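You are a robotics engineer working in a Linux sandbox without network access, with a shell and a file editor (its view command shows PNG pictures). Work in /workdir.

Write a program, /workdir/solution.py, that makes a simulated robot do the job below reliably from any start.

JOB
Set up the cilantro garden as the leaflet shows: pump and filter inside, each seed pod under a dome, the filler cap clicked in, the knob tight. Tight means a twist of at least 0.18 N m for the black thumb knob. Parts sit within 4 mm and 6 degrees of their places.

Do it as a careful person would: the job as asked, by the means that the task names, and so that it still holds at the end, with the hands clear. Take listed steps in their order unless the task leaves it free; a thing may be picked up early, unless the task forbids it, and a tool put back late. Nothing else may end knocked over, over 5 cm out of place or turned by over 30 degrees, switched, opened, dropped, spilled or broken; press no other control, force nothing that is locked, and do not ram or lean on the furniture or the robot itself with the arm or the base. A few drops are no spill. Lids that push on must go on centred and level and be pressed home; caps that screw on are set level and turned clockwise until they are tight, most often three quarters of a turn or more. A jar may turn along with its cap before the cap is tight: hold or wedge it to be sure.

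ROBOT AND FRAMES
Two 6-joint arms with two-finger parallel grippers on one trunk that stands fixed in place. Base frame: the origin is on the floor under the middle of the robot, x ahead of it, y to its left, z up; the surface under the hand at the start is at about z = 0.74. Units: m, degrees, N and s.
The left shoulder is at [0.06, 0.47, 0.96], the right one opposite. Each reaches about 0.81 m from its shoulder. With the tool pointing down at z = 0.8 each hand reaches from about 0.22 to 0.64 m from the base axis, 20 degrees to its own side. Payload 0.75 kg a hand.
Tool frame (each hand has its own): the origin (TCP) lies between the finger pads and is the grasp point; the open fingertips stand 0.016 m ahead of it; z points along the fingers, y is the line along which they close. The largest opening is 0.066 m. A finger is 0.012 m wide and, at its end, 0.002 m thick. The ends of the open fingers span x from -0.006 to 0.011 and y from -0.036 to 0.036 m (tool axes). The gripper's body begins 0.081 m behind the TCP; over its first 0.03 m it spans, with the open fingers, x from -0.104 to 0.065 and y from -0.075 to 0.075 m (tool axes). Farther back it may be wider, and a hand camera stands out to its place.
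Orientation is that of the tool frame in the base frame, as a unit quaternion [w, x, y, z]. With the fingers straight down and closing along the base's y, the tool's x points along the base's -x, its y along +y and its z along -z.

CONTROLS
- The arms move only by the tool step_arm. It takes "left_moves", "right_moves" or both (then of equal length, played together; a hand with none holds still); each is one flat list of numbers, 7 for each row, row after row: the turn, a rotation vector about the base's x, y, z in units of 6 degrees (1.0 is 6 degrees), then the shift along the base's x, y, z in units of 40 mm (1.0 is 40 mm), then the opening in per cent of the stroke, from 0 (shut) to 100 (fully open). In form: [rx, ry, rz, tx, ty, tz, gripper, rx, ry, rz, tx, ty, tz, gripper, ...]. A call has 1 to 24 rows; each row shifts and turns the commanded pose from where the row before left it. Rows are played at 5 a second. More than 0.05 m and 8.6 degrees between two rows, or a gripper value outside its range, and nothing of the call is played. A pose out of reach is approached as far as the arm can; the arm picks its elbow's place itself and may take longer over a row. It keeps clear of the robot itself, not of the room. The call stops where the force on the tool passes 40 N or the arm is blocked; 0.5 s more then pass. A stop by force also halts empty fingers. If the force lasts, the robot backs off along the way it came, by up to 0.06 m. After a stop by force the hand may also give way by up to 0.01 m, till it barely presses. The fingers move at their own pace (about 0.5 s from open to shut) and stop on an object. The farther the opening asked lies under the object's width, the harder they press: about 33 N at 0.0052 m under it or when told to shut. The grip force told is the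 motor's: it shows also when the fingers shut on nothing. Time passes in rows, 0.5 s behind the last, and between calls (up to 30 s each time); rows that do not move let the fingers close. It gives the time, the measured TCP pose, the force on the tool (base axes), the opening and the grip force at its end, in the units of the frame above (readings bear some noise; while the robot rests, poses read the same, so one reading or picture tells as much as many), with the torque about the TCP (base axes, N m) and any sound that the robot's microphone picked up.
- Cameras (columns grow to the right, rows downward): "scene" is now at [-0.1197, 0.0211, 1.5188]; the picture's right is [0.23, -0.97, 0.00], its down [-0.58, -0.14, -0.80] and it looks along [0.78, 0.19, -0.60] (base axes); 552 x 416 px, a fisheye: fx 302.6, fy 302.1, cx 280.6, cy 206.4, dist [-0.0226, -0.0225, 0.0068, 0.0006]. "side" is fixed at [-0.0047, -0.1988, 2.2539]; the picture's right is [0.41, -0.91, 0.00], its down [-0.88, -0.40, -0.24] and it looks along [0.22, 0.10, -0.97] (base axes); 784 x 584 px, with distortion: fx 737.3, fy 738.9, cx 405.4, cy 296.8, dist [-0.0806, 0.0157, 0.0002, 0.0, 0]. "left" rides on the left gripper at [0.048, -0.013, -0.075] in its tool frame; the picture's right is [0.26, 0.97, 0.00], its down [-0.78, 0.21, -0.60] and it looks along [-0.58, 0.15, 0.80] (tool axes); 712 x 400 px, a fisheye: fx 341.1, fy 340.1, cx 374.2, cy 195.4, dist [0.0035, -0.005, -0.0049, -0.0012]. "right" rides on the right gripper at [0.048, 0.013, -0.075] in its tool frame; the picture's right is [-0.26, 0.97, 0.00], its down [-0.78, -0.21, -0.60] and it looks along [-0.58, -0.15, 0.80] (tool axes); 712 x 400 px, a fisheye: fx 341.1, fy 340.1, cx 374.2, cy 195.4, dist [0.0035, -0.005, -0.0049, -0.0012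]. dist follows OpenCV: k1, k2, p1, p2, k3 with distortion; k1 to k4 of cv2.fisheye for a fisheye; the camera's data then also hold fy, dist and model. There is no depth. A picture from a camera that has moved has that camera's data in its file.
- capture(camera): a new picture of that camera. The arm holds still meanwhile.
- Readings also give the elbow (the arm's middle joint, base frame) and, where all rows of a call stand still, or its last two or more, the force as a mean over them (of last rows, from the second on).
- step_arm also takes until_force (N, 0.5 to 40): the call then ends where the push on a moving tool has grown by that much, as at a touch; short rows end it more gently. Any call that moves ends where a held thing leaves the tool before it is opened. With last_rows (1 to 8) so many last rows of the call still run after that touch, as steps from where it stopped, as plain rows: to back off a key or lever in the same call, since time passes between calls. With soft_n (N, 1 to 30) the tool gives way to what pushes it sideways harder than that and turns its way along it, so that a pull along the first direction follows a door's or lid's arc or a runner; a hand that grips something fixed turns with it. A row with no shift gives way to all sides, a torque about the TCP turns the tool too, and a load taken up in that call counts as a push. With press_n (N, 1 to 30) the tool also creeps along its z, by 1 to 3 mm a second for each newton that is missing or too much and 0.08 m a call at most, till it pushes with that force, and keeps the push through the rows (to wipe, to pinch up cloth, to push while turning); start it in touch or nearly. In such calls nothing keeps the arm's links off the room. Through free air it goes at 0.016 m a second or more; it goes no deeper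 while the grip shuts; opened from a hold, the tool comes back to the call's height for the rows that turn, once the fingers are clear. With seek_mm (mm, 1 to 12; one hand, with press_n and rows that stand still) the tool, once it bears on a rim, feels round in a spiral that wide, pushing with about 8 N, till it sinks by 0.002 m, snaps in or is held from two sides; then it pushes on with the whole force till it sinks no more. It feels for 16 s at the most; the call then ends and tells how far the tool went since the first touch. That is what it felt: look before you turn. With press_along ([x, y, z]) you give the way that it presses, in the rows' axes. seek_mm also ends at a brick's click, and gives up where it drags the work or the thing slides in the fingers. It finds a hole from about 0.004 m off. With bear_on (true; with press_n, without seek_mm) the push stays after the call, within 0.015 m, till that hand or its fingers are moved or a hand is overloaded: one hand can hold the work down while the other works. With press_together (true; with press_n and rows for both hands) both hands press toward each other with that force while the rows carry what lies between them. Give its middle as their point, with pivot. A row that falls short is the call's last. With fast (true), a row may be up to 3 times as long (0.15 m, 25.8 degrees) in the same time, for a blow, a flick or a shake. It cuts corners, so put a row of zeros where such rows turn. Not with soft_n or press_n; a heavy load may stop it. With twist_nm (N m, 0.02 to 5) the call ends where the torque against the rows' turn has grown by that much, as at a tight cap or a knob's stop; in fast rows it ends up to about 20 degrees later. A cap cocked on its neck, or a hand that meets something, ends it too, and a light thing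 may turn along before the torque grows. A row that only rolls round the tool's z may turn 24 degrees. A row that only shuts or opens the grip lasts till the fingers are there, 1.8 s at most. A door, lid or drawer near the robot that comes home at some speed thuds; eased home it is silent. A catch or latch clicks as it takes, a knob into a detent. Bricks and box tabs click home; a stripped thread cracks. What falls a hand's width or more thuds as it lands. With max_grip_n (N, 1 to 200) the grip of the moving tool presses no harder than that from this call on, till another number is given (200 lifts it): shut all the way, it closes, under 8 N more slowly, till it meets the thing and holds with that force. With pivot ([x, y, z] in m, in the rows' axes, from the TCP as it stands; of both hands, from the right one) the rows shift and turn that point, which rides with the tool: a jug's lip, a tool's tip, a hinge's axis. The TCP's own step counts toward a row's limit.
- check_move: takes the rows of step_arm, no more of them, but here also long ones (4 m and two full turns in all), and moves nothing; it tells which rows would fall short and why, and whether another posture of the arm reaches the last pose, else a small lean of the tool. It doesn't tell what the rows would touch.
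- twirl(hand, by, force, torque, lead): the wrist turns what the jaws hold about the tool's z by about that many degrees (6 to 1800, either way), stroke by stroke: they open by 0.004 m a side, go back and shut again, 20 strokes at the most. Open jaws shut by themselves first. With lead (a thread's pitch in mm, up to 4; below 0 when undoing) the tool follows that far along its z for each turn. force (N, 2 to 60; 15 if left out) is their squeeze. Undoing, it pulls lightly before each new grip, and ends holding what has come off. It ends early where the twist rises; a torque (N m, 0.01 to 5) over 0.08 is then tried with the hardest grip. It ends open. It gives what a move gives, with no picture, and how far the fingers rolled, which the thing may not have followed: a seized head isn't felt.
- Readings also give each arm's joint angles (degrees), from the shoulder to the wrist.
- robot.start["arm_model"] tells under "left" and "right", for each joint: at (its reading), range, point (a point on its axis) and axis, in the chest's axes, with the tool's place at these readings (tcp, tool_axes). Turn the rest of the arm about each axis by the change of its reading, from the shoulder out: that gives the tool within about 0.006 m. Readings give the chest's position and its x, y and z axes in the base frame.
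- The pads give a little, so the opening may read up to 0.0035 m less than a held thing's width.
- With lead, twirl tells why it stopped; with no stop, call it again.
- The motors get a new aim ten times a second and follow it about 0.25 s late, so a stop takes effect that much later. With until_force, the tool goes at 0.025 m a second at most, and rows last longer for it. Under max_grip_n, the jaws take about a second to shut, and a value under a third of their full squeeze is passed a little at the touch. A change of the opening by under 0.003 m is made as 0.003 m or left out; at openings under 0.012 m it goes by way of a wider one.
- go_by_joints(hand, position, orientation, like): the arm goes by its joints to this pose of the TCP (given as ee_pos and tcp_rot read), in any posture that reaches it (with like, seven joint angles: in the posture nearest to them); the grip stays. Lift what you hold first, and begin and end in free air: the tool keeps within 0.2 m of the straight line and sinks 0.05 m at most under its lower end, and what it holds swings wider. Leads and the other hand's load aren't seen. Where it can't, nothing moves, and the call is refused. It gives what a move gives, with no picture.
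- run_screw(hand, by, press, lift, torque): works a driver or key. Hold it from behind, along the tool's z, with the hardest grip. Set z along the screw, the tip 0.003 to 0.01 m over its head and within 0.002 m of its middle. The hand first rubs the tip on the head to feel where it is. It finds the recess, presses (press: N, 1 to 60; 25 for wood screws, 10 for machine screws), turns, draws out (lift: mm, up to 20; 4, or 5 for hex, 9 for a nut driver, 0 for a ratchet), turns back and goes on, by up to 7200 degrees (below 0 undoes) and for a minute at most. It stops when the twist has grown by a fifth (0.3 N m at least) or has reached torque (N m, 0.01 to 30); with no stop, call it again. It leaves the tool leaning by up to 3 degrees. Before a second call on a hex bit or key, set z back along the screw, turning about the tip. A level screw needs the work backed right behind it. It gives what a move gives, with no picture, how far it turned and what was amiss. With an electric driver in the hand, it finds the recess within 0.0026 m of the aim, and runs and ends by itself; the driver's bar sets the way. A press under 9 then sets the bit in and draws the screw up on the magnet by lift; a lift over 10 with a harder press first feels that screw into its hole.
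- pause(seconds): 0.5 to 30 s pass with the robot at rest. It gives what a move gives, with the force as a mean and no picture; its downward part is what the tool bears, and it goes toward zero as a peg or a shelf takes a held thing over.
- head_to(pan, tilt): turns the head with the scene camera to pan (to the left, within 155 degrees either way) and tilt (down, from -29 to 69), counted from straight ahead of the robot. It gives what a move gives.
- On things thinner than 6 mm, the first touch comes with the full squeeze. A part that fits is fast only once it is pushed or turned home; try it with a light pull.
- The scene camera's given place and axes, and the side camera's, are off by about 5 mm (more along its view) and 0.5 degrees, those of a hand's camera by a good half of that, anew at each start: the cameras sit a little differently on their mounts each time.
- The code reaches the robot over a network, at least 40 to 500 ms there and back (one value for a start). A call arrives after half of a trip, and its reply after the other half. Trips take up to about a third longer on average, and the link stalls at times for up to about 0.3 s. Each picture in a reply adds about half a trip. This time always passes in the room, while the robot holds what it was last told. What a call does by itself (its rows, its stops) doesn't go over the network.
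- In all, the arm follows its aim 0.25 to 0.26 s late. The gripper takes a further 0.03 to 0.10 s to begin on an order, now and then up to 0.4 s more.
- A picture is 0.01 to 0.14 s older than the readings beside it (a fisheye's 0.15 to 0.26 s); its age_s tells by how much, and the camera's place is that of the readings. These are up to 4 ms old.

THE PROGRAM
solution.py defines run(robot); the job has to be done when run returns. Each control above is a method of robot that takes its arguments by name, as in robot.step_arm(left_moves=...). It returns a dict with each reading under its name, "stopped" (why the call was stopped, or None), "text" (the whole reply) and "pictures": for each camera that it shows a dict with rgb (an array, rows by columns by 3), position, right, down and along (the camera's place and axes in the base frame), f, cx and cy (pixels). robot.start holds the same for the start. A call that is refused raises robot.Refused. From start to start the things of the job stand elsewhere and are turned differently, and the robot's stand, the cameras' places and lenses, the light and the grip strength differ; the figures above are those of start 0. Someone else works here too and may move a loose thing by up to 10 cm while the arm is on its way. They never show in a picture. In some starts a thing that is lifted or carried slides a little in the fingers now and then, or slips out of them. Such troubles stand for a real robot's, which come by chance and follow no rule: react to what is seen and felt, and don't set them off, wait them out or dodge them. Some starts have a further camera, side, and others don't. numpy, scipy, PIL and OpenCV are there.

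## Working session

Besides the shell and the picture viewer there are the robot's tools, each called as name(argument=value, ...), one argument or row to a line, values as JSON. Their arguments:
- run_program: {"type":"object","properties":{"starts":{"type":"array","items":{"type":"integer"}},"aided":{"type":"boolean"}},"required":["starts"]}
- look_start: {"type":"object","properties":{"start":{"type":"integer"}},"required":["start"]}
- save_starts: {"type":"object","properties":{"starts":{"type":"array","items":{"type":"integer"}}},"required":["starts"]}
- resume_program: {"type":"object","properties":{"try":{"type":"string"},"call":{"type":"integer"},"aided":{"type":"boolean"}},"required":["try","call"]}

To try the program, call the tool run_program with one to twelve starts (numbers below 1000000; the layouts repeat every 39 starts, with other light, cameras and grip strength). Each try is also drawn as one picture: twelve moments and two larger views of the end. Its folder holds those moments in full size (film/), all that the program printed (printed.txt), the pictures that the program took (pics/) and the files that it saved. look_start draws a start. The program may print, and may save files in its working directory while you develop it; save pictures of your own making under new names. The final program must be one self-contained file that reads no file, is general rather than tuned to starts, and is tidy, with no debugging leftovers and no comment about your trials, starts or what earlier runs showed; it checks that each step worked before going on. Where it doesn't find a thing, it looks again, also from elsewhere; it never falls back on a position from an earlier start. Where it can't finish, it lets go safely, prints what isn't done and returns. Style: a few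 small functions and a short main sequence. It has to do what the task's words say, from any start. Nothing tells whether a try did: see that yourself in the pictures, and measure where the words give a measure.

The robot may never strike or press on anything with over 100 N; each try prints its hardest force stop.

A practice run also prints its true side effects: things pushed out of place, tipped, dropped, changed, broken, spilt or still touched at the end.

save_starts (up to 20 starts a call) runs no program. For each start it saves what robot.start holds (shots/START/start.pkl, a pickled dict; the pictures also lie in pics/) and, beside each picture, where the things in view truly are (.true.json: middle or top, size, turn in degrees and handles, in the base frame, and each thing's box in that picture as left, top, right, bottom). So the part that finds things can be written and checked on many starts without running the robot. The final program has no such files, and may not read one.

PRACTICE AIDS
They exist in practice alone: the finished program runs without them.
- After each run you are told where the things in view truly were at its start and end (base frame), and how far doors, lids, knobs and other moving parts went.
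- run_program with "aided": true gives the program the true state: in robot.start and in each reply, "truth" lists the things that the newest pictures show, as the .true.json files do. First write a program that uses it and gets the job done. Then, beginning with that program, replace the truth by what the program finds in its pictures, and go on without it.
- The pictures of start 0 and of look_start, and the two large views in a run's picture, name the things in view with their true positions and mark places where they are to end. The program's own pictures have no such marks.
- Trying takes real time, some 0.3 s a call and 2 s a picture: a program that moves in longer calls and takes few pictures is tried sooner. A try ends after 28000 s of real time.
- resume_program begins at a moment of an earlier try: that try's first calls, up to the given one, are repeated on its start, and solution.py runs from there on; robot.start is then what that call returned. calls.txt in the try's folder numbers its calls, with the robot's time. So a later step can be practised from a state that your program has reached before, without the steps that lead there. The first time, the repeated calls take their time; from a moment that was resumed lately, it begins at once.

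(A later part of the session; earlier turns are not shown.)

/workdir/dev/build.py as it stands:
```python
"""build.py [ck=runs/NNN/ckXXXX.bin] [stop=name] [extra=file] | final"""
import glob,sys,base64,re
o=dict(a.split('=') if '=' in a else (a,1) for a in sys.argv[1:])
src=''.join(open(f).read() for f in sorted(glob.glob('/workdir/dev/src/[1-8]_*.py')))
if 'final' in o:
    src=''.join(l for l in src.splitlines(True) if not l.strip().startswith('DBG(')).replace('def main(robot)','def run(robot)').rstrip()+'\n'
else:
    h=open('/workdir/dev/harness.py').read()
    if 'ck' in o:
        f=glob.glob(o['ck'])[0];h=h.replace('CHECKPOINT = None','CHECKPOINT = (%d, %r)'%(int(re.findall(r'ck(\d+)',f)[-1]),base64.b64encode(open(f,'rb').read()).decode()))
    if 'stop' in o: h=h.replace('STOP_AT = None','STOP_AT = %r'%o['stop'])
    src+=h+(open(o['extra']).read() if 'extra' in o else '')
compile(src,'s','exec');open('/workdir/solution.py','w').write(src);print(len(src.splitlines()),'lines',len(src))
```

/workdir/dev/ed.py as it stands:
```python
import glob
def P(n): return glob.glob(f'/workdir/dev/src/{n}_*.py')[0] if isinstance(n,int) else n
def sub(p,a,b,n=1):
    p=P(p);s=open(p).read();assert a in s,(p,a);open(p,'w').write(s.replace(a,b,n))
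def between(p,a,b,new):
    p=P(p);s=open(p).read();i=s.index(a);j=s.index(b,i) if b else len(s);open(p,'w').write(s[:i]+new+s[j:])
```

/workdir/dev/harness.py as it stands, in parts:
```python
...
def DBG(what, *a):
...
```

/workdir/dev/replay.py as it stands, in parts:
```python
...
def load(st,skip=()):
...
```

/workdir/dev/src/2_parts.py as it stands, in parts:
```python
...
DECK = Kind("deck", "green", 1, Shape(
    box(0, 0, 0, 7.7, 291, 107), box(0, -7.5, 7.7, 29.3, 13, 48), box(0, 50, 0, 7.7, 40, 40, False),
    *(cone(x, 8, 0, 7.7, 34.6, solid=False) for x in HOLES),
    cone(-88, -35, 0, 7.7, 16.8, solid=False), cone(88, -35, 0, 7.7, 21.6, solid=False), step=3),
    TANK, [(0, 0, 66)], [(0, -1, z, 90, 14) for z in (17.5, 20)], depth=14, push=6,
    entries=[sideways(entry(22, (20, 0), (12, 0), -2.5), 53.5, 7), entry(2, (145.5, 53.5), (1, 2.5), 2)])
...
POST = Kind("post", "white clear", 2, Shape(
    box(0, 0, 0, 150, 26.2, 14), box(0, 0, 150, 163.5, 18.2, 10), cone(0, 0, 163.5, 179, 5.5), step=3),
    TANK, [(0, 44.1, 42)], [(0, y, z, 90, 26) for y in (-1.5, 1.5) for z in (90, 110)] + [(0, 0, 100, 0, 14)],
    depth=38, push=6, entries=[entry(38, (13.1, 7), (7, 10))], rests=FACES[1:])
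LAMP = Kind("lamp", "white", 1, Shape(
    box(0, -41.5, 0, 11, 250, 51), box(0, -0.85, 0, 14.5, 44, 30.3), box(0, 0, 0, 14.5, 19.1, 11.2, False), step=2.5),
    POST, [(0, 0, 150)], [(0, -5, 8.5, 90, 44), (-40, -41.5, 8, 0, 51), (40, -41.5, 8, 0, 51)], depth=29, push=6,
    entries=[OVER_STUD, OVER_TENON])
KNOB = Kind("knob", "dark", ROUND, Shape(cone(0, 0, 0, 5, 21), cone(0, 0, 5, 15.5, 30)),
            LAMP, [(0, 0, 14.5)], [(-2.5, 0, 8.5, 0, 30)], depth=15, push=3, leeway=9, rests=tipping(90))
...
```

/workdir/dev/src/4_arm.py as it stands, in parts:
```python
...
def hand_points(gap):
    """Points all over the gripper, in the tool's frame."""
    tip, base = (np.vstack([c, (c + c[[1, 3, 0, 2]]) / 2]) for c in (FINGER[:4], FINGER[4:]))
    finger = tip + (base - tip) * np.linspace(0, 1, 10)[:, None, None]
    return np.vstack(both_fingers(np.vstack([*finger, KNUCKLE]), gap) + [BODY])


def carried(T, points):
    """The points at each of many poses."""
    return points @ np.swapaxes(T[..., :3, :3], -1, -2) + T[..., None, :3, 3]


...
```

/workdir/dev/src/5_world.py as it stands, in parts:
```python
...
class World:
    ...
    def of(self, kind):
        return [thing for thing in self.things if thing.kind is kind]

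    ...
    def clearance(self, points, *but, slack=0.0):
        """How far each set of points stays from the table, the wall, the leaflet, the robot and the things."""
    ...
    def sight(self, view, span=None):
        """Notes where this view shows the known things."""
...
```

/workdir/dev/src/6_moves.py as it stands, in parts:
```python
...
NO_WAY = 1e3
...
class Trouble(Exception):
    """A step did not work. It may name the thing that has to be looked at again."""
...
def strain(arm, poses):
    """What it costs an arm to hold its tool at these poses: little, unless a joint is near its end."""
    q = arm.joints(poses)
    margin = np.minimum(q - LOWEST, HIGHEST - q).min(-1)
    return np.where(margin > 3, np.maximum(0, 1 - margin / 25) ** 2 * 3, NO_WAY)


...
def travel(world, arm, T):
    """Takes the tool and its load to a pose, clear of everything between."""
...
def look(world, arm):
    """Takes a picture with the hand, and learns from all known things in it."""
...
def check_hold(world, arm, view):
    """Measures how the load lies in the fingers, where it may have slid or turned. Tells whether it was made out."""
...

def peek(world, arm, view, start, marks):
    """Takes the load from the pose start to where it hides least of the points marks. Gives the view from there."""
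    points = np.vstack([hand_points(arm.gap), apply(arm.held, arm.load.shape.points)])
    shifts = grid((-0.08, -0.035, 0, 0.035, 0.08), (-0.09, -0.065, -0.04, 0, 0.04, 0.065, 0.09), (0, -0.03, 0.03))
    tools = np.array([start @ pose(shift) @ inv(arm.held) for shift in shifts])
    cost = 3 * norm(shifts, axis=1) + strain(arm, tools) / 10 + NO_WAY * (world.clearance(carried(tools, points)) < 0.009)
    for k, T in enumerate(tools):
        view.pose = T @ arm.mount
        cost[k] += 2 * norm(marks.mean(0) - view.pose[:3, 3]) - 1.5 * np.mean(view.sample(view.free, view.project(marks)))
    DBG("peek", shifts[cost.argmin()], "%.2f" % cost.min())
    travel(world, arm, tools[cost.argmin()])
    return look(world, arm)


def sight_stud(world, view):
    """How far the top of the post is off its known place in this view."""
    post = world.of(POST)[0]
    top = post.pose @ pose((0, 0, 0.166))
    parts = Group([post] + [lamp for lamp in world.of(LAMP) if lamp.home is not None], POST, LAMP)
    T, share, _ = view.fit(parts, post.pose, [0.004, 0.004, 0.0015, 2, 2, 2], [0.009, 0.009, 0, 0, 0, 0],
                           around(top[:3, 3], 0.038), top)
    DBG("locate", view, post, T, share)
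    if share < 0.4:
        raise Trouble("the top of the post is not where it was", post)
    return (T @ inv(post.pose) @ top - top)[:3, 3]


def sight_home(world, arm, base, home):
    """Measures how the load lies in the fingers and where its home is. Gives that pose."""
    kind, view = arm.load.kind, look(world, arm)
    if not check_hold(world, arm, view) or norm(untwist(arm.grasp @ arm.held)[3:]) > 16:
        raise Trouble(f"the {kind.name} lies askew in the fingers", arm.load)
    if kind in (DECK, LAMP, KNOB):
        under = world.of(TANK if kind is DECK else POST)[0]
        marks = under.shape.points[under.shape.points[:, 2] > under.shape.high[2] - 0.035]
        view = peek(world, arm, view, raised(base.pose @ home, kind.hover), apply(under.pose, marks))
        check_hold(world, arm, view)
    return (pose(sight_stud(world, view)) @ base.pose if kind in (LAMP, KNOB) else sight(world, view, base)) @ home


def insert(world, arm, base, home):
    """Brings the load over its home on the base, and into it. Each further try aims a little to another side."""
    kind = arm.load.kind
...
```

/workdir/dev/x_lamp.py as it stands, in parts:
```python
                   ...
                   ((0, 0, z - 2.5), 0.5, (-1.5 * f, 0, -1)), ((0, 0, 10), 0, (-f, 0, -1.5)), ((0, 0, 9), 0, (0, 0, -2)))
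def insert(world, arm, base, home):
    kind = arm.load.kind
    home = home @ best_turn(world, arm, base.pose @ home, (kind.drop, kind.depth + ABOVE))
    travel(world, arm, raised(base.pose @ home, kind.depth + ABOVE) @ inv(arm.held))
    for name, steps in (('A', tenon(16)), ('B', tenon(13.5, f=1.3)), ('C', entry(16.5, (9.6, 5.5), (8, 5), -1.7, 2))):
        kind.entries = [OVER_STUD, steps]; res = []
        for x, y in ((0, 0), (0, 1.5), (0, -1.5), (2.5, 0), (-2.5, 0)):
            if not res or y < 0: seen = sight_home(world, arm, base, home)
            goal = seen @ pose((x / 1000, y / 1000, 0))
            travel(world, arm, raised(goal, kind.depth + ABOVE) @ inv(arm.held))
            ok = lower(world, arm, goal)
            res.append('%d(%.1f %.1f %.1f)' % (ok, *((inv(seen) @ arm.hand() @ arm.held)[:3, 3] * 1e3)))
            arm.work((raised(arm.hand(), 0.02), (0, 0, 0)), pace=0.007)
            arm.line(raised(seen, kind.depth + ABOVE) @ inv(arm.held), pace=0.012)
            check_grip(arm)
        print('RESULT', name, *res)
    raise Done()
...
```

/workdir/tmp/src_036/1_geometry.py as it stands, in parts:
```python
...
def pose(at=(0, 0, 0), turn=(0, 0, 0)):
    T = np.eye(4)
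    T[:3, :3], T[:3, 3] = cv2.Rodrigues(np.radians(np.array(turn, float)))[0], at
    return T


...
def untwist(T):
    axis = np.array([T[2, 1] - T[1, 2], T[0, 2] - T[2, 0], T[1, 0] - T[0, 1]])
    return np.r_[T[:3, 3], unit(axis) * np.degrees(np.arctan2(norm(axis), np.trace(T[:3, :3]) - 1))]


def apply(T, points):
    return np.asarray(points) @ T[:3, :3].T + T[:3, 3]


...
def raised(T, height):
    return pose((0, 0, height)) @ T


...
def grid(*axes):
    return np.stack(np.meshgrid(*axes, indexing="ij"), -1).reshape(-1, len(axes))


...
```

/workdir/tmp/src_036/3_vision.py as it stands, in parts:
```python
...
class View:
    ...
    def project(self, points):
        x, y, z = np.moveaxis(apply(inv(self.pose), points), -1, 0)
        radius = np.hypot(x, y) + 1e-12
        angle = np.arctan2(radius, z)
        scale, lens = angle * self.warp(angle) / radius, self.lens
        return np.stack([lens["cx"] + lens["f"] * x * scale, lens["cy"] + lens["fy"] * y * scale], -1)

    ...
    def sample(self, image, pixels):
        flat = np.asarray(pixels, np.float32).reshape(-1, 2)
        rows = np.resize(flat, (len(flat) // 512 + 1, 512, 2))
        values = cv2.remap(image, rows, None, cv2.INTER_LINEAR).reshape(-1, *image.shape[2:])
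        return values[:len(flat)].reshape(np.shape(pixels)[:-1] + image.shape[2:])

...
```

View /workdir/tmp/m.png

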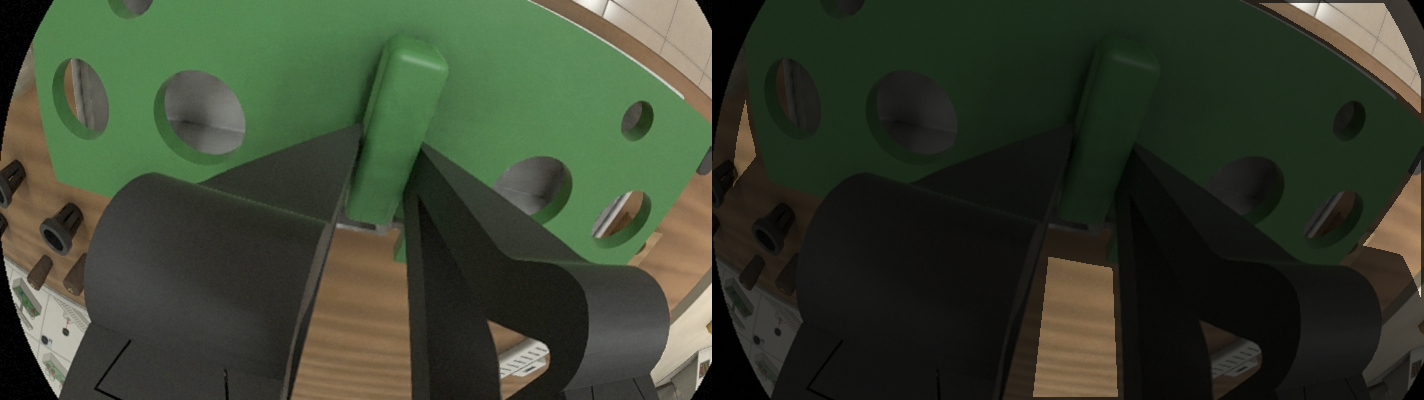

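```bash
cd /workdir/dev; . ~/.env; python - <<'E'
from ed import *
between(6,"def peek(","def sight_stud(",'''def peek(world, arm, view, start):
    """Takes the load from the pose start to where it hides least of the post's top. Gives the view from there."""
    points = np.vstack([hand_points(arm.gap), apply(arm.held, arm.load.shape.points)])
    marks = apply(world.of(POST)[0].pose, POST.shape.points[POST.shape.points[:, 2] > 0.144])
    shifts = grid((-0.08, -0.035, 0, 0.035, 0.08), (-0.09, -0.065, -0.04, 0, 0.04, 0.065, 0.09), (0, -0.03))
    tools = np.array([start @ pose(shift) @ inv(arm.held) for shift in shifts])
    cost = 3 * norm(shifts, axis=1) + strain(arm, tools) / 10 + NO_WAY * (world.clearance(carried(tools, points)) < 0.009)
    for k, T in enumerate(tools):
        view.pose = T @ arm.mount
        cost[k] += 2 * norm(marks.mean(0) - view.pose[:3, 3]) - 1.5 * np.mean(view.sample(view.free, view.project(marks)))
    DBG("peek", shifts[cost.argmin()], "%.2f" % cost.min())
    travel(world, arm, tools[cost.argmin()])
    return look(world, arm)


''')
between(6,"def sight_home(","def insert(",'''def sight_home(world, arm, base, home):
    """Measures how the load lies in the fingers and where its home is. Gives that pose."""
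    kind, view = arm.load.kind, look(world, arm)
    if not check_hold(world, arm, view) or norm(untwist(arm.grasp @ arm.held)[3:]) > 16:
        raise Trouble(f"the {kind.name} lies askew in the fingers", arm.load)
    if kind not in (LAMP, KNOB):
        return (base.pose if kind is DECK else sight(world, view, base)) @ home
    view = peek(world, arm, view, raised(base.pose @ home, kind.hover))
    check_hold(world, arm, view)
    goal = pose(sight_stud(world, view)) @ base.pose @ home
    travel(world, arm, raised(goal, kind.hover) @ inv(arm.held))
    return goal


''')
sub(6,'''        if kind in (DECK, LAMP, KNOB):
            travel(world, arm, raised(goal, kind.hover) @ inv(arm.held))
''','')
E
sed -n 1,55p harness.py; cat x_lamp.py | head -20
```

```text
# ---- development harness
import base64, contextlib, io, pickle, traceback, time, zlib
np.set_printoptions(precision=4, suppress=True, linewidth=170)
CHECKPOINT = None
STOP_AT = None
ALLK = {k.name: k for ks in KINDS + [(PLATE,)] for k in ks}
KEYS = set()
class Done(BaseException): pass
class Spy:
    def __init__(s, robot): s.r, s.start, s.n, s.Refused, s.clock, s.truth = robot, robot.start, 0, robot.Refused, 0, None
    def __getattr__(s, name):
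        def call(**k):
            t0 = time.time()
            try: out = getattr(s.r, name)(**k)
            except s.Refused as e:
                print('  REFUSED', name, e); raise
            finally: s.n += 1
            s.clock = out.get('clock', s.clock); s.last = out
            if out.get('truth'): s.truth = out['truth']
            brief = {a: (len(b) // 7 if a.endswith('_moves') else b) for a, b in k.items()}
            CALLS.write('%d %.1f real %.1f %s %s\n    %s\n' % (s.n, s.clock, time.time() - t0, name, brief, ' | '.join(l for l in out['text'].split('\n') if not l.startswith(('chest', 'head', 'left_elbow', 'right_elbow')))[:1500]))
            if out.get('stopped') or 'heard' in out['text'] or 'out of reach' in out['text']: print('   call', s.n, name, [l[:150] for l in out['text'].split('\n') if l.startswith(('heard', 'stopped')) or 'out of reach' in l], {k: out[k] for k in out if 'heard' in k})
            return out
        return call
def named():
    d = {'robot': SPY}
    for n, k in ALLK.items():
        d['k' + n], d['s' + n] = k, k.shape
        for i, h in enumerate(k.homes): d['h%d' % i + n] = h
    for n, c in globals().items():
        if isinstance(c, type) and c.__module__ == __name__: d['c' + n] = c
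    return d
def dumps(world):
    ids = {id(v): n for n, v in named().items()}; f = io.BytesIO(); p = pickle.Pickler(f); p.persistent_id = lambda o: ids.get(id(o))
    keep = [a.reply for a in world.arms]
    for a in world.arms: a.reply = {k: v for k, v in a.reply.items() if k != 'pictures'}
    p.dump(world)
    for a, r in zip(world.arms, keep): a.reply = r
    return zlib.compress(f.getvalue())
def loads(b):
    u = pickle.Unpickler(io.BytesIO(zlib.decompress(b))); u.persistent_load = named().get; return u.load()
def mm(T): return '(%.1f %.1f %.1f | %.1f %.1f %.1f)' % (*(untwist(T) * ([1e3] * 3 + [1] * 3)),)
def diff(A, B): return '[%.1f %.1f %.1f | %.1f %.1f %.1f]' % (*(A - B)[:3, 3] * 1e3, *untwist(A @ inv(B))[3:])
def at(T): return '<%.0f %.0f %.0f y%.0f l%.0f>' % (*T[:3, 3] * 1e3, heading(T), lean(T))
SHOTS = []
def keep(view, tag, items):
    lens = {k: v for k, v in view.lens.items() if k != 'rgb'}
    if not hasattr(view, 'file'):
        view.file = 'v%04d.jpg' % SPY.n; cv2.imwrite(view.file, view.rgb[..., ::-1], [1, 97, cv2.IMWRITE_JPEG_SAMPLING_FACTOR, cv2.IMWRITE_JPEG_SAMPLING_FACTOR_444])
    rig = view.shot.rig
    SHOTS.append(dict(n=SPY.n, file=view.file, lens=lens, pose=view.pose.copy(), tag=tag, items=[(t.kind.name, T.copy()) for t, T in items],
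        free=np.packbits(view.free), things=[(t.kind.name, t.pose.copy()) for t in WORLD.things], truth=SPY.truth,
        arm=dict(side=rig.side, q=rig.q, gap=rig.gap, mount=rig.mount, errors=rig.errors, held=rig.held, load=rig.load and rig.load.kind.name) if hasattr(rig, 'side') else None))

def tenon(z, tilts=(14, 11), f=1.0):
    return moves((0, 0), tilts, ((2, 0, 22), 1, (0, f, 0)), ((2.5, 0, z), 1, (0, 1.2 * f, 0)), ((0, 0, z), 1, (-1.5 * f, f, 0)),
                   ((0, 0, z - 2.5), 0.5, (-1.5 * f, 0, -1)), ((0, 0, 10), 0, (-f, 0, -1.5)), ((0, 0, 9), 0, (0, 0, -2)))
def insert(world, arm, base, home):
    kind = arm.load.kind
    home = home @ best_turn(world, arm, base.pose @ home, (kind.drop, kind.depth + ABOVE))
    travel(world, arm, raised(base.pose @ home, kind.depth + ABOVE) @ inv(arm.held))
    for name, steps in (('A', tenon(16)), ('B', tenon(13.5, f=1.3)), ('C', entry(16.5, (9.6, 5.5), (8, 5), -1.7, 2))):
        kind.entries = [OVER_STUD, steps]; res = []
        for x, y in ((0, 0), (0, 1.5), (0, -1.5), (2.5, 0), (-2.5, 0)):
            if not res or y < 0: seen = sight_home(world, arm, base, home)
            goal = seen @ pose((x / 1000, y / 1000, 0))
            travel(world, arm, raised(goal, kind.depth + ABOVE) @ inv(arm.held))
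            ok = lower(world, arm, goal)
            res.append('%d(%.1f %.1f %.1f)' % (ok, *((inv(seen) @ arm.hand() @ arm.held)[:3, 3] * 1e3)))
            arm.work((raised(arm.hand(), 0.02), (0, 0, 0)), pace=0.007)
            arm.line(raised(seen, kind.depth + ABOVE) @ inv(arm.held), pace=0.012)
            check_grip(arm)
        print('RESULT', name, *res)
```

```bash
cd /workdir/dev; . ~/.env; python fake.py -12 2>&1 | tail -3; python build.py; rm -rf ../tmp/src_037; cp -r src ../tmp/src_037
```

```text
deckR2.6 ASIDE cap l ASIDE pump l pumpL0.6 filtL2.7 deckL2.6 baskR2.3 baskR4.9 baskR2.3 baskR3.3 podR2.6 podR5.2 podR3.1 podR5.5 domeR0.8 domeR3.0 domeR0.8 domeR1.7 gaugL2.1 capL2.2 postL7.4 lampL5.2 PEEK [-0.08 -0.04 -0.03] -0.95 knobL4.2 [rise 0.10 bow 0.00 clear 0.023 beyond 3] PEEK [-0.035  0.04   0.   ] -1.05 
 -12 calls 389 sim 738 cpu 20
1865 lines 95985
```

run_program(
  starts=[51,52,53,15,55,17,58,118,89,20,21,22],
  aided=true,
)

```text
start 51: the program ran to its end; ended at 1236 s after 707 calls; force stops 0; side effects: none; picture: runs/037_start51/film.png
truly, at the start (base frame, m): garden tank middle [0.559, 0.016, 0.78], turned 179.0 degrees; water pump middle [0.331, 0.21, 0.762], turned 116.0 degrees; blue filter middle [0.275, 0.287, 0.759], turned -70.0 degrees; green deck middle [0.284, -0.028, 0.755], turned -86.0 degrees; net basket middle [0.449, -0.507, 0.762], turned -162.0 degrees; cilantro seed pod middle [0.616, -0.248, 0.764], turned 175.0 degrees; clear dome middle [0.492, -0.231, 0.759], turned -141.0 degrees; net basket middle [0.344, -0.226, 0.762], turned 2.0 degrees; cilantro seed pod middle [0.602, -0.101, 0.764], turned -38.0 degrees; clear dome middle [0.418, -0.112, 0.759], turned -157.0 degrees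; net basket middle [0.59, -0.492, 0.762], turned -129.0 degrees; cilantro seed pod middle [0.502, -0.132, 0.764], turned -59.0 degrees; clear dome middle [0.543, -0.351, 0.759], turned -172.0 degrees; net basket middle [0.305, -0.383, 0.762], turned 116.0 degrees; cilantro seed pod middle [0.559, -0.285, 0.764], turned 65.0 degrees; clear dome middle [0.428, -0.379, 0.759], turned 116.0 degrees
truly, at the end (base frame, m): garden tank middle [0.319, 0.035, 0.78], turned -95.0 degrees; water pump middle [0.304, 0.049, 0.774], turned 85.0 degrees; blue filter middle [0.301, 0.013, 0.771], turned -95.0 degrees; green deck middle [0.319, 0.036, 0.821], turned -95.0 degrees; net basket middle [0.321, -0.024, 0.802], turned -80.0 degrees; cilantro seed pod middle [0.32, -0.024, 0.808], turned -115.0 degrees; clear dome middle [0.337, 0.15, 0.833], turned -159.0 degrees; net basket middle [0.317, -0.08, 0.802], turned 10.0 degrees; cilantro seed pod middle [0.331, 0.094, 0.808], turned -34.0 degrees; clear dome middle [0.333, 0.094, 0.833], turned 140.0 degrees; net basket middle [0.332, 0.094, 0.802], turned -48.0 degrees; cilantro seed pod middle [0.337, 0.15, 0.808], turned -70.0 degrees; clear dome middle [0.318, -0.081, 0.833], turned -132.0 degrees; net basket middle [0.336, 0.15, 0.802], turned 16.0 degrees; cilantro seed pod middle [0.318, -0.08, 0.808], turned 116.0 degrees; clear dome middle [0.32, -0.023, 0.833], turned 158.0 degrees

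start 52: the program ran to its end; ended at 1545 s after 727 calls; force stops 0; side effects: none; picture: runs/037_start52/film.png
truly, at the start (base frame, m): garden tank middle [0.605, 0.091, 0.78], turned 17.0 degrees; water pump middle [0.395, 0.322, 0.762], turned 109.0 degrees; blue filter middle [0.288, 0.324, 0.759], turned 70.0 degrees; green deck middle [0.357, 0.08, 0.755], turned -90.0 degrees; net basket middle [0.634, -0.203, 0.762], turned 141.0 degrees; cilantro seed pod middle [0.548, -0.232, 0.764], turned 18.0 degrees; clear dome middle [0.488, -0.339, 0.759], turned -63.0 degrees; net basket middle [0.445, -0.172, 0.762], turned 13.0 degrees; cilantro seed pod middle [0.332, -0.114, 0.764], turned -2.0 degrees; clear dome middle [0.543, -0.148, 0.759], turned 101.0 degrees; net basket middle [0.672, -0.054, 0.762], turned -157.0 degrees; cilantro seed pod middle [0.49, -0.428, 0.764], turned -149.0 degrees; clear dome middle [0.382, -0.295, 0.759], turned 118.0 degrees; net basket middle [0.615, -0.318, 0.762], turned -32.0 degrees; cilantro seed pod middle [0.552, -0.313, 0.764], turned 80.0 degrees; clear dome middle [0.323, -0.19, 0.759], turned 142.0 degrees
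truly, at the end (base frame, m): garden tank middle [0.319, 0.034, 0.78], turned 92.0 degrees; water pump middle [0.334, 0.022, 0.774], turned 92.0 degrees; blue filter middle [0.333, 0.059, 0.771], turned 92.0 degrees; green deck middle [0.319, 0.035, 0.821], turned 92.0 degrees; net basket middle [0.309, 0.093, 0.802], turned 167.0 degrees; cilantro seed pod middle [0.309, 0.093, 0.808], turned 81.0 degrees; clear dome middle [0.308, 0.15, 0.833], turned -57.0 degrees; net basket middle [0.308, 0.149, 0.802], turned 17.0 degrees; cilantro seed pod middle [0.313, -0.027, 0.808], turned 107.0 degrees; clear dome middle [0.312, -0.026, 0.833], turned 140.0 degrees; net basket middle [0.313, -0.027, 0.802], turned -73.0 degrees; cilantro seed pod middle [0.308, 0.149, 0.808], turned -10.0 degrees; clear dome middle [0.315, -0.083, 0.833], turned 150.0 degrees; net basket middle [0.315, -0.082, 0.802], turned -6.0 degrees; cilantro seed pod middle [0.315, -0.082, 0.808], turned 107.0 degrees; clear dome middle [0.309, 0.092, 0.833], turned 102.0 degrees

start 53: the program ran to its end; ended at 1342 s after 832 calls; force stops 0; side effects: none; picture: runs/037_start53/film.png
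truly, at the start (base frame, m): garden tank middle [0.541, -0.03, 0.78], turned -89.0 degrees; water pump middle [0.294, 0.139, 0.762], turned -164.0 degrees; blue filter middle [0.407, 0.368, 0.759], turned -137.0 degrees; green deck middle [0.346, -0.075, 0.755], turned -92.0 degrees; net basket middle [0.458, -0.33, 0.762], turned -49.0 degrees; cilantro seed pod middle [0.4, -0.501, 0.764], turned -122.0 degrees; clear dome middle [0.537, -0.614, 0.759], turned 155.0 degrees; net basket middle [0.683, -0.068, 0.762], turned -24.0 degrees; cilantro seed pod middle [0.613, -0.359, 0.764], turned 32.0 degrees; clear dome middle [0.339, -0.275, 0.759], turned -15.0 degrees; net basket middle [0.496, -0.242, 0.762], turned -74.0 degrees; cilantro seed pod middle [0.571, -0.253, 0.764], turned 32.0 degrees; clear dome middle [0.379, -0.406, 0.759], turned 119.0 degrees; net basket middle [0.565, -0.452, 0.762], turned 11.0 degrees; cilantro seed pod middle [0.47, -0.456, 0.764], turned 157.0 degrees; clear dome middle [0.321, -0.498, 0.759], turned 99.0 degrees
truly, at the end (base frame, m): garden tank middle [0.314, 0.032, 0.78], turned -91.0 degrees; water pump middle [0.299, 0.045, 0.774], turned 89.0 degrees; blue filter middle [0.299, 0.009, 0.771], turned 88.0 degrees; green deck middle [0.314, 0.033, 0.821], turned -92.0 degrees; net basket middle [0.319, -0.084, 0.802], turned -18.0 degrees; cilantro seed pod middle [0.325, 0.148, 0.808], turned 143.0 degrees; clear dome middle [0.324, 0.147, 0.833], turned -64.0 degrees; net basket middle [0.323, 0.092, 0.802], turned 55.0 degrees; cilantro seed pod middle [0.323, 0.091, 0.808], turned -95.0 degrees; clear dome middle [0.319, -0.086, 0.833], turned 9.0 degrees; net basket middle [0.32, -0.027, 0.802], turned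 -47.0 degrees; cilantro seed pod middle [0.321, -0.028, 0.808], turned 77.0 degrees; clear dome middle [0.32, -0.028, 0.833], turned 116.0 degrees; net basket middle [0.325, 0.148, 0.802], turned 142.0 degrees; cilantro seed pod middle [0.32, -0.085, 0.808], turned -148.0 degrees; clear dome middle [0.322, 0.092, 0.833], turned 111.0 degrees

start 15: the program ran to its end; ended at 1174 s after 720 calls; force stops 0; side effects: none; picture: runs/037_start15/film.png
truly, at the start (base frame, m): garden tank middle [0.477, 0.08, 0.78], turned -90.0 degrees; water pump middle [0.314, 0.369, 0.762], turned -32.0 degrees; blue filter middle [0.39, 0.565, 0.759], turned -172.0 degrees; green deck middle [0.296, 0.065, 0.755], turned -102.0 degrees; net basket middle [0.641, 0.159, 0.762], turned -123.0 degrees; cilantro seed pod middle [0.543, -0.18, 0.764], turned -5.0 degrees; clear dome middle [0.361, -0.166, 0.759], turned 138.0 degrees; net basket middle [0.504, -0.421, 0.762], turned -85.0 degrees; cilantro seed pod middle [0.476, -0.141, 0.764], turned -168.0 degrees; clear dome middle [0.602, -0.056, 0.759], turned 7.0 degrees; net basket middle [0.615, -0.413, 0.762], turned -37.0 degrees; cilantro seed pod middle [0.616, -0.18, 0.764], turned 128.0 degrees; clear dome middle [0.356, -0.315, 0.759], turned -100.0 degrees; net basket middle [0.242, -0.328, 0.762], turned -134.0 degrees; cilantro seed pod middle [0.469, -0.301, 0.764], turned -9.0 degrees; clear dome middle [0.276, -0.14, 0.759], turned 130.0 degrees
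truly, at the end (base frame, m): garden tank middle [0.304, 0.041, 0.78], turned -87.0 degrees; water pump middle [0.289, 0.052, 0.774], turned -87.0 degrees; blue filter middle [0.291, 0.016, 0.771], turned 93.0 degrees; green deck middle [0.305, 0.041, 0.821], turned -87.0 degrees; net basket middle [0.31, 0.101, 0.802], turned 172.0 degrees; cilantro seed pod middle [0.317, -0.019, 0.808], turned 37.0 degrees; clear dome middle [0.322, -0.075, 0.833], turned 155.0 degrees; net basket middle [0.321, -0.075, 0.802], turned -42.0 degrees; cilantro seed pod middle [0.32, -0.075, 0.808], turned -161.0 degrees; clear dome middle [0.312, 0.102, 0.833], turned 40.0 degrees; net basket middle [0.318, -0.018, 0.802], turned 19.0 degrees; cilantro seed pod middle [0.311, 0.101, 0.808], turned 148.0 degrees; clear dome middle [0.308, 0.157, 0.833], turned -121.0 degrees; net basket middle [0.307, 0.157, 0.802], turned 105.0 degrees; cilantro seed pod middle [0.307, 0.157, 0.808], turned 136.0 degrees; clear dome middle [0.319, -0.018, 0.833], turned 151.0 degrees

start 55: the program ran to its end; ended at 1746 s after 1011 calls; force stops 1, the hardest at 40 N; side effects: none; picture: runs/037_start55/film.png
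truly, at the start (base frame, m): garden tank middle [0.542, -0.132, 0.78], turned -88.0 degrees; water pump middle [0.285, 0.221, 0.762], turned 93.0 degrees; blue filter middle [0.351, 0.122, 0.759], turned 32.0 degrees; green deck middle [0.382, -0.112, 0.755], turned -94.0 degrees; net basket middle [0.663, -0.643, 0.762], turned -96.0 degrees; cilantro seed pod middle [0.578, -0.405, 0.764], turned 174.0 degrees; clear dome middle [0.435, -0.354, 0.759], turned 125.0 degrees; net basket middle [0.647, -0.329, 0.762], turned -174.0 degrees; cilantro seed pod middle [0.658, -0.239, 0.764], turned -147.0 degrees; clear dome middle [0.689, -0.136, 0.759], turned 150.0 degrees; net basket middle [0.33, -0.593, 0.762], turned -23.0 degrees; cilantro seed pod middle [0.507, -0.575, 0.764], turned -27.0 degrees; clear dome middle [0.377, -0.514, 0.759], turned -139.0 degrees; net basket middle [0.474, -0.486, 0.762], turned 36.0 degrees; cilantro seed pod middle [0.557, -0.509, 0.764], turned -101.0 degrees; clear dome middle [0.346, -0.385, 0.759], turned -69.0 degrees
truly, at the end (base frame, m): garden tank middle [0.312, 0.033, 0.78], turned -90.0 degrees; water pump middle [0.297, 0.045, 0.774], turned 90.0 degrees; blue filter middle [0.297, 0.009, 0.771], turned -89.0 degrees; green deck middle [0.313, 0.033, 0.821], turned -90.0 degrees; net basket middle [0.32, 0.093, 0.802], turned 68.0 degrees; cilantro seed pod middle [0.321, -0.084, 0.808], turned -129.0 degrees; clear dome middle [0.32, -0.084, 0.833], turned 171.0 degrees; net basket middle [0.322, -0.026, 0.802], turned -134.0 degrees; cilantro seed pod middle [0.321, 0.092, 0.808], turned -65.0 degrees; clear dome middle [0.32, 0.092, 0.833], turned 179.0 degrees; net basket middle [0.32, 0.149, 0.802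], turned 172.0 degrees; cilantro seed pod middle [0.321, 0.149, 0.808], turned 108.0 degrees; clear dome middle [0.319, 0.149, 0.833], turned -126.0 degrees; net basket middle [0.321, -0.083, 0.802], turned 97.0 degrees; cilantro seed pod middle [0.321, -0.026, 0.808], turned -42.0 degrees; clear dome middle [0.322, -0.026, 0.833], turned -26.0 degrees

start 17: the program ran to its end; ended at 1480 s after 858 calls; force stops 0; side effects: none; picture: runs/037_start17/film.png
truly, at the start (base frame, m): garden tank middle [0.477, 0.08, 0.78], turned -90.0 degrees; water pump middle [0.274, 0.254, 0.762], turned -10.0 degrees; blue filter middle [0.38, 0.595, 0.759], turned -87.0 degrees; green deck middle [0.31, 0.051, 0.755], turned 76.0 degrees; net basket middle [0.578, -0.151, 0.762], turned -75.0 degrees; cilantro seed pod middle [0.586, -0.004, 0.764], turned 151.0 degrees; clear dome middle [0.403, -0.337, 0.759], turned 5.0 degrees; net basket middle [0.49, -0.446, 0.762], turned 90.0 degrees; cilantro seed pod middle [0.559, -0.225, 0.764], turned 37.0 degrees; clear dome middle [0.656, 0.029, 0.759], turned 169.0 degrees; net basket middle [0.501, -0.363, 0.762], turned -120.0 degrees; cilantro seed pod middle [0.388, -0.186, 0.764], turned -88.0 degrees; clear dome middle [0.482, -0.159, 0.759], turned -56.0 degrees; net basket middle [0.305, -0.281, 0.762], turned 178.0 degrees; cilantro seed pod middle [0.487, -0.229, 0.764], turned -149.0 degrees; clear dome middle [0.3, -0.164, 0.759], turned -174.0 degrees
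truly, at the end (base frame, m): garden tank middle [0.318, 0.037, 0.78], turned -91.0 degrees; water pump middle [0.303, 0.049, 0.774], turned -91.0 degrees; blue filter middle [0.303, 0.013, 0.771], turned 90.0 degrees; green deck middle [0.318, 0.037, 0.821], turned -91.0 degrees; net basket middle [0.327, 0.096, 0.802], turned -46.0 degrees; cilantro seed pod middle [0.328, 0.096, 0.808], turned 150.0 degrees; clear dome middle [0.33, 0.152, 0.833], turned -12.0 degrees; net basket middle [0.325, -0.079, 0.802], turned 142.0 degrees; cilantro seed pod middle [0.33, 0.152, 0.808], turned 27.0 degrees; clear dome middle [0.325, -0.022, 0.833], turned 76.0 degrees; net basket middle [0.326, -0.022, 0.802], turned -76.0 degrees; cilantro seed pod middle [0.326, -0.023, 0.808], turned -72.0 degrees; clear dome middle [0.325, -0.08, 0.833], turned -42.0 degrees; net basket middle [0.329, 0.152, 0.802], turned 83.0 degrees; cilantro seed pod middle [0.324, -0.079, 0.808], turned -124.0 degrees; clear dome middle [0.327, 0.096, 0.833], turned 85.0 degrees

start 58: the program ran to its end; ended at 1643 s after 832 calls; force stops 0; side effects: none; picture: runs/037_start58/film.png
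truly, at the start (base frame, m): garden tank middle [0.455, -0.087, 0.78], turned -85.0 degrees; water pump middle [0.659, -0.065, 0.762], turned -143.0 degrees; blue filter middle [0.522, 0.136, 0.759], turned 5.0 degrees; green deck middle [0.292, -0.104, 0.755], turned -90.0 degrees; net basket middle [0.268, -0.542, 0.762], turned 9.0 degrees; cilantro seed pod middle [0.512, -0.413, 0.764], turned -46.0 degrees; clear dome middle [0.247, -0.325, 0.759], turned -159.0 degrees; net basket middle [0.448, -0.31, 0.762], turned 38.0 degrees; cilantro seed pod middle [0.579, -0.167, 0.764], turned -16.0 degrees; clear dome middle [0.42, -0.565, 0.759], turned -91.0 degrees; net basket middle [0.301, -0.435, 0.762], turned 156.0 degrees; cilantro seed pod middle [0.492, -0.495, 0.764], turned -58.0 degrees; clear dome middle [0.582, -0.494, 0.759], turned -41.0 degrees; net basket middle [0.582, -0.297, 0.762], turned 81.0 degrees; cilantro seed pod middle [0.585, -0.353, 0.764], turned -174.0 degrees; clear dome middle [0.34, -0.325, 0.759], turned 86.0 degrees
truly, at the end (base frame, m): garden tank middle [0.303, 0.031, 0.78], turned -92.0 degrees; water pump middle [0.289, 0.043, 0.774], turned -93.0 degrees; blue filter middle [0.288, 0.007, 0.771], turned 88.0 degrees; green deck middle [0.304, 0.03, 0.821], turned -92.0 degrees; net basket middle [0.314, 0.089, 0.802], turned -167.0 degrees; cilantro seed pod middle [0.306, -0.086, 0.808], turned 10.0 degrees; clear dome middle [0.314, 0.089, 0.833], turned 157.0 degrees; net basket middle [0.307, -0.087, 0.802], turned 78.0 degrees; cilantro seed pod middle [0.314, 0.089, 0.808], turned -125.0 degrees; clear dome middle [0.307, -0.088, 0.833], turned -18.0 degrees; net basket middle [0.316, 0.145, 0.802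], turned 14.0 degrees; cilantro seed pod middle [0.315, 0.145, 0.808], turned 109.0 degrees; clear dome middle [0.316, 0.144, 0.833], turned -12.0 degrees; net basket middle [0.309, -0.031, 0.802], turned 131.0 degrees; cilantro seed pod middle [0.309, -0.03, 0.808], turned -132.0 degrees; clear dome middle [0.309, -0.03, 0.833], turned 131.0 degrees

start 118: the program ran to its end; ended at 1332 s after 832 calls; force stops 0; side effects: none; picture: runs/037_start118/film.png
truly, at the start (base frame, m): garden tank middle [0.572, 0.009, 0.78], turned 8.0 degrees; water pump middle [0.338, 0.187, 0.762], turned -63.0 degrees; blue filter middle [0.327, 0.27, 0.759], turned -154.0 degrees; green deck middle [0.338, -0.02, 0.755], turned -87.0 degrees; net basket middle [0.575, -0.141, 0.762], turned -5.0 degrees; cilantro seed pod middle [0.462, -0.289, 0.764], turned -46.0 degrees; clear dome middle [0.407, -0.23, 0.759], turned -90.0 degrees; net basket middle [0.269, -0.444, 0.762], turned -46.0 degrees; cilantro seed pod middle [0.683, -0.163, 0.764], turned -15.0 degrees; clear dome middle [0.443, -0.151, 0.759], turned 90.0 degrees; net basket middle [0.436, -0.361, 0.762], turned -165.0 degrees; cilantro seed pod middle [0.524, -0.297, 0.764], turned 82.0 degrees; clear dome middle [0.444, -0.458, 0.759], turned -84.0 degrees; net basket middle [0.56, -0.484, 0.762], turned 73.0 degrees; cilantro seed pod middle [0.501, -0.116, 0.764], turned 168.0 degrees; clear dome middle [0.272, -0.239, 0.759], turned -150.0 degrees
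truly, at the end (base frame, m): garden tank middle [0.306, 0.028, 0.78], turned 84.0 degrees; water pump middle [0.32, 0.014, 0.774], turned -96.0 degrees; blue filter middle [0.324, 0.05, 0.771], turned 84.0 degrees; green deck middle [0.307, 0.027, 0.821], turned 84.0 degrees; net basket middle [0.293, -0.03, 0.802], turned 39.0 degrees; cilantro seed pod middle [0.288, -0.088, 0.808], turned -5.0 degrees; clear dome middle [0.287, -0.089, 0.833], turned -66.0 degrees; net basket middle [0.304, 0.089, 0.802], turned -171.0 degrees; cilantro seed pod middle [0.293, -0.03, 0.808], turned 120.0 degrees; clear dome middle [0.293, -0.03, 0.833], turned 112.0 degrees; net basket middle [0.31, 0.144, 0.802], turned 48.0 degrees; cilantro seed pod middle [0.305, 0.089, 0.808], turned -77.0 degrees; clear dome middle [0.311, 0.145, 0.833], turned -67.0 degrees; net basket middle [0.287, -0.088, 0.802], turned 130.0 degrees; cilantro seed pod middle [0.311, 0.144, 0.808], turned -158.0 degrees; clear dome middle [0.304, 0.09, 0.833], turned 168.0 degrees

start 89: the program ran to its end; ended at 1241 s after 752 calls; force stops 0; side effects: none; picture: runs/037_start89/film.png
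truly, at the start (base frame, m): garden tank middle [0.497, 0.039, 0.78], turned 3.0 degrees; water pump middle [0.269, 0.422, 0.762], turned -92.0 degrees; blue filter middle [0.2, 0.24, 0.759], turned 45.0 degrees; green deck middle [0.234, 0.0, 0.755], turned -86.0 degrees; net basket middle [0.458, -0.147, 0.762], turned 47.0 degrees; cilantro seed pod middle [0.264, -0.457, 0.764], turned 5.0 degrees; clear dome middle [0.533, -0.28, 0.759], turned 79.0 degrees; net basket middle [0.295, -0.237, 0.762], turned 160.0 degrees; cilantro seed pod middle [0.395, -0.215, 0.764], turned 180.0 degrees; clear dome middle [0.408, -0.402, 0.759], turned 79.0 degrees; net basket middle [0.542, -0.492, 0.762], turned -1.0 degrees; cilantro seed pod middle [0.457, -0.475, 0.764], turned 5.0 degrees; clear dome middle [0.359, -0.128, 0.759], turned -163.0 degrees; net basket middle [0.508, -0.425, 0.762], turned -87.0 degrees; cilantro seed pod middle [0.532, -0.357, 0.764], turned -125.0 degrees; clear dome middle [0.22, -0.312, 0.759], turned -93.0 degrees
truly, at the end (base frame, m): garden tank middle [0.302, 0.021, 0.78], turned 89.0 degrees; water pump middle [0.317, 0.009, 0.774], turned -91.0 degrees; blue filter middle [0.317, 0.045, 0.771], turned 89.0 degrees; green deck middle [0.302, 0.022, 0.821], turned 89.0 degrees; net basket middle [0.296, 0.137, 0.802], turned 67.0 degrees; cilantro seed pod middle [0.292, -0.038, 0.808], turned 66.0 degrees; clear dome middle [0.297, 0.137, 0.833], turned 93.0 degrees; net basket middle [0.295, 0.081, 0.802], turned 80.0 degrees; cilantro seed pod middle [0.295, 0.081, 0.808], turned 97.0 degrees; clear dome middle [0.29, -0.095, 0.833], turned 119.0 degrees; net basket middle [0.292, -0.039, 0.802], turned 50.0 degrees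; cilantro seed pod middle [0.296, 0.137, 0.808], turned -124.0 degrees; clear dome middle [0.295, 0.08, 0.833], turned 152.0 degrees; net basket middle [0.291, -0.094, 0.802], turned -34.0 degrees; cilantro seed pod middle [0.291, -0.094, 0.808], turned -89.0 degrees; clear dome middle [0.292, -0.038, 0.833], turned -62.0 degrees

start 20: the program ran to its end; ended at 1225 s after 738 calls; force stops 0; side effects: none; picture: runs/037_start20/film.png
truly, at the start (base frame, m): garden tank middle [0.492, -0.006, 0.78], turned -178.0 degrees; water pump middle [0.326, 0.437, 0.762], turned 161.0 degrees; blue filter middle [0.282, 0.183, 0.759], turned -136.0 degrees; green deck middle [0.238, -0.077, 0.755], turned -85.0 degrees; net basket middle [0.459, -0.387, 0.762], turned 90.0 degrees; cilantro seed pod middle [0.27, -0.301, 0.764], turned 120.0 degrees; clear dome middle [0.479, -0.165, 0.759], turned 7.0 degrees; net basket middle [0.369, -0.163, 0.762], turned 8.0 degrees; cilantro seed pod middle [0.371, -0.4, 0.764], turned -42.0 degrees; clear dome middle [0.582, -0.388, 0.759], turned -69.0 degrees; net basket middle [0.315, -0.506, 0.762], turned -148.0 degrees; cilantro seed pod middle [0.504, -0.248, 0.764], turned -156.0 degrees; clear dome middle [0.235, -0.398, 0.759], turned 154.0 degrees; net basket middle [0.571, -0.304, 0.762], turned -53.0 degrees; cilantro seed pod middle [0.393, -0.543, 0.764], turned 10.0 degrees; clear dome middle [0.352, -0.305, 0.759], turned -134.0 degrees
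truly, at the end (base frame, m): garden tank middle [0.298, 0.033, 0.78], turned 94.0 degrees; water pump middle [0.314, 0.022, 0.774], turned 94.0 degrees; blue filter middle [0.311, 0.058, 0.771], turned 93.0 degrees; green deck middle [0.297, 0.033, 0.821], turned 94.0 degrees; net basket middle [0.296, -0.083, 0.802], turned 139.0 degrees; cilantro seed pod middle [0.286, 0.093, 0.808], turned 36.0 degrees; clear dome middle [0.284, 0.093, 0.833], turned 133.0 degrees; net basket middle [0.281, 0.149, 0.802], turned -11.0 degrees; cilantro seed pod middle [0.281, 0.15, 0.808], turned -128.0 degrees; clear dome middle [0.281, 0.15, 0.833], turned -48.0 degrees; net basket middle [0.294, -0.027, 0.802], turned -95.0 degrees; cilantro seed pod middle [0.296, -0.083, 0.808], turned -143.0 degrees; clear dome middle [0.295, -0.028, 0.833], turned -171.0 degrees; net basket middle [0.285, 0.092, 0.802], turned -42.0 degrees; cilantro seed pod middle [0.295, -0.027, 0.808], turned 93.0 degrees; clear dome middle [0.295, -0.083, 0.833], turned -101.0 degrees

start 21: the program ran to its end; ended at 1211 s after 700 calls; force stops 0; side effects: none; picture: runs/037_start21/film.png
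truly, at the start (base frame, m): garden tank middle [0.476, 0.051, 0.78], turned -90.0 degrees; water pump middle [0.352, 0.301, 0.762], turned 7.0 degrees; blue filter middle [0.237, 0.346, 0.759], turned 169.0 degrees; green deck middle [0.331, 0.087, 0.755], turned -89.0 degrees; net basket middle [0.644, 0.083, 0.762], turned -109.0 degrees; cilantro seed pod middle [0.662, -0.246, 0.764], turned -70.0 degrees; clear dome middle [0.654, -0.038, 0.759], turned 131.0 degrees; net basket middle [0.554, -0.238, 0.762], turned -83.0 degrees; cilantro seed pod middle [0.368, -0.152, 0.764], turned -58.0 degrees; clear dome middle [0.375, -0.444, 0.759], turned -92.0 degrees; net basket middle [0.607, -0.437, 0.762], turned -45.0 degrees; cilantro seed pod middle [0.605, -0.12, 0.764], turned 63.0 degrees; clear dome middle [0.499, -0.349, 0.759], turned -114.0 degrees; net basket middle [0.478, -0.198, 0.762], turned -73.0 degrees; cilantro seed pod middle [0.287, -0.164, 0.764], turned -22.0 degrees; clear dome middle [0.367, -0.277, 0.759], turned -161.0 degrees
truly, at the end (base frame, m): garden tank middle [0.313, 0.042, 0.78], turned -86.0 degrees; water pump middle [0.297, 0.053, 0.774], turned -86.0 degrees; blue filter middle [0.299, 0.017, 0.771], turned 95.0 degrees; green deck middle [0.313, 0.041, 0.821], turned -86.0 degrees; net basket middle [0.317, 0.101, 0.802], turned -177.0 degrees; cilantro seed pod middle [0.326, -0.019, 0.808], turned -30.0 degrees; clear dome middle [0.317, 0.101, 0.833], turned -153.0 degrees; net basket middle [0.313, 0.157, 0.802], turned -10.0 degrees; cilantro seed pod middle [0.312, 0.157, 0.808], turned -151.0 degrees; clear dome middle [0.312, 0.158, 0.833], turned 60.0 degrees; net basket middle [0.326, -0.019, 0.802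], turned 19.0 degrees; cilantro seed pod middle [0.317, 0.101, 0.808], turned 79.0 degrees; clear dome middle [0.331, -0.073, 0.833], turned -80.0 degrees; net basket middle [0.33, -0.073, 0.802], turned -54.0 degrees; cilantro seed pod middle [0.33, -0.074, 0.808], turned -18.0 degrees; clear dome middle [0.326, -0.018, 0.833], turned -126.0 degrees

start 22: the program ran to its end; ended at 1007 s after 571 calls; force stops 0; side effects: none; picture: runs/037_start22/film.png
truly, at the start (base frame, m): garden tank middle [0.406, -0.069, 0.78], turned -89.0 degrees; water pump middle [0.534, 0.155, 0.762], turned 69.0 degrees; blue filter middle [0.41, 0.42, 0.759], turned 85.0 degrees; green deck middle [0.246, -0.011, 0.755], turned -85.0 degrees; net basket middle [0.422, -0.412, 0.762], turned 162.0 degrees; cilantro seed pod middle [0.526, -0.319, 0.764], turned 156.0 degrees; clear dome middle [0.351, -0.307, 0.759], turned -168.0 degrees; net basket middle [0.557, -0.219, 0.762], turned 174.0 degrees; cilantro seed pod middle [0.519, -0.042, 0.764], turned 61.0 degrees; clear dome middle [0.247, -0.274, 0.759], turned -42.0 degrees; net basket middle [0.489, -0.381, 0.762], turned -74.0 degrees; cilantro seed pod middle [0.474, -0.31, 0.764], turned 60.0 degrees; clear dome middle [0.248, -0.451, 0.759], turned -126.0 degrees; net basket middle [0.221, -0.571, 0.762], turned 95.0 degrees; cilantro seed pod middle [0.352, -0.446, 0.764], turned 177.0 degrees; clear dome middle [0.248, -0.361, 0.759], turned 48.0 degrees
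truly, at the end (base frame, m): garden tank middle [0.306, 0.025, 0.78], turned -92.0 degrees; water pump middle [0.291, 0.038, 0.774], turned 88.0 degrees; blue filter middle [0.29, 0.002, 0.771], turned -92.0 degrees; green deck middle [0.306, 0.026, 0.821], turned -92.0 degrees; net basket middle [0.31, -0.09, 0.802], turned -155.0 degrees; cilantro seed pod middle [0.312, -0.034, 0.808], turned -160.0 degrees; clear dome middle [0.311, -0.09, 0.833], turned -139.0 degrees; net basket middle [0.318, 0.141, 0.802], turned -107.0 degrees; cilantro seed pod middle [0.317, 0.085, 0.808], turned 63.0 degrees; clear dome middle [0.317, 0.141, 0.833], turned -90.0 degrees; net basket middle [0.313, -0.034, 0.802], turned -31.0 degrees; cilantro seed pod middle [0.31, -0.09, 0.808], turned 101.0 degrees; clear dome middle [0.317, 0.085, 0.833], turned 154.0 degrees; net basket middle [0.317, 0.085, 0.802], turned -47.0 degrees; cilantro seed pod middle [0.318, 0.14, 0.808], turned 42.0 degrees; clear dome middle [0.313, -0.033, 0.833], turned 69.0 degrees
```

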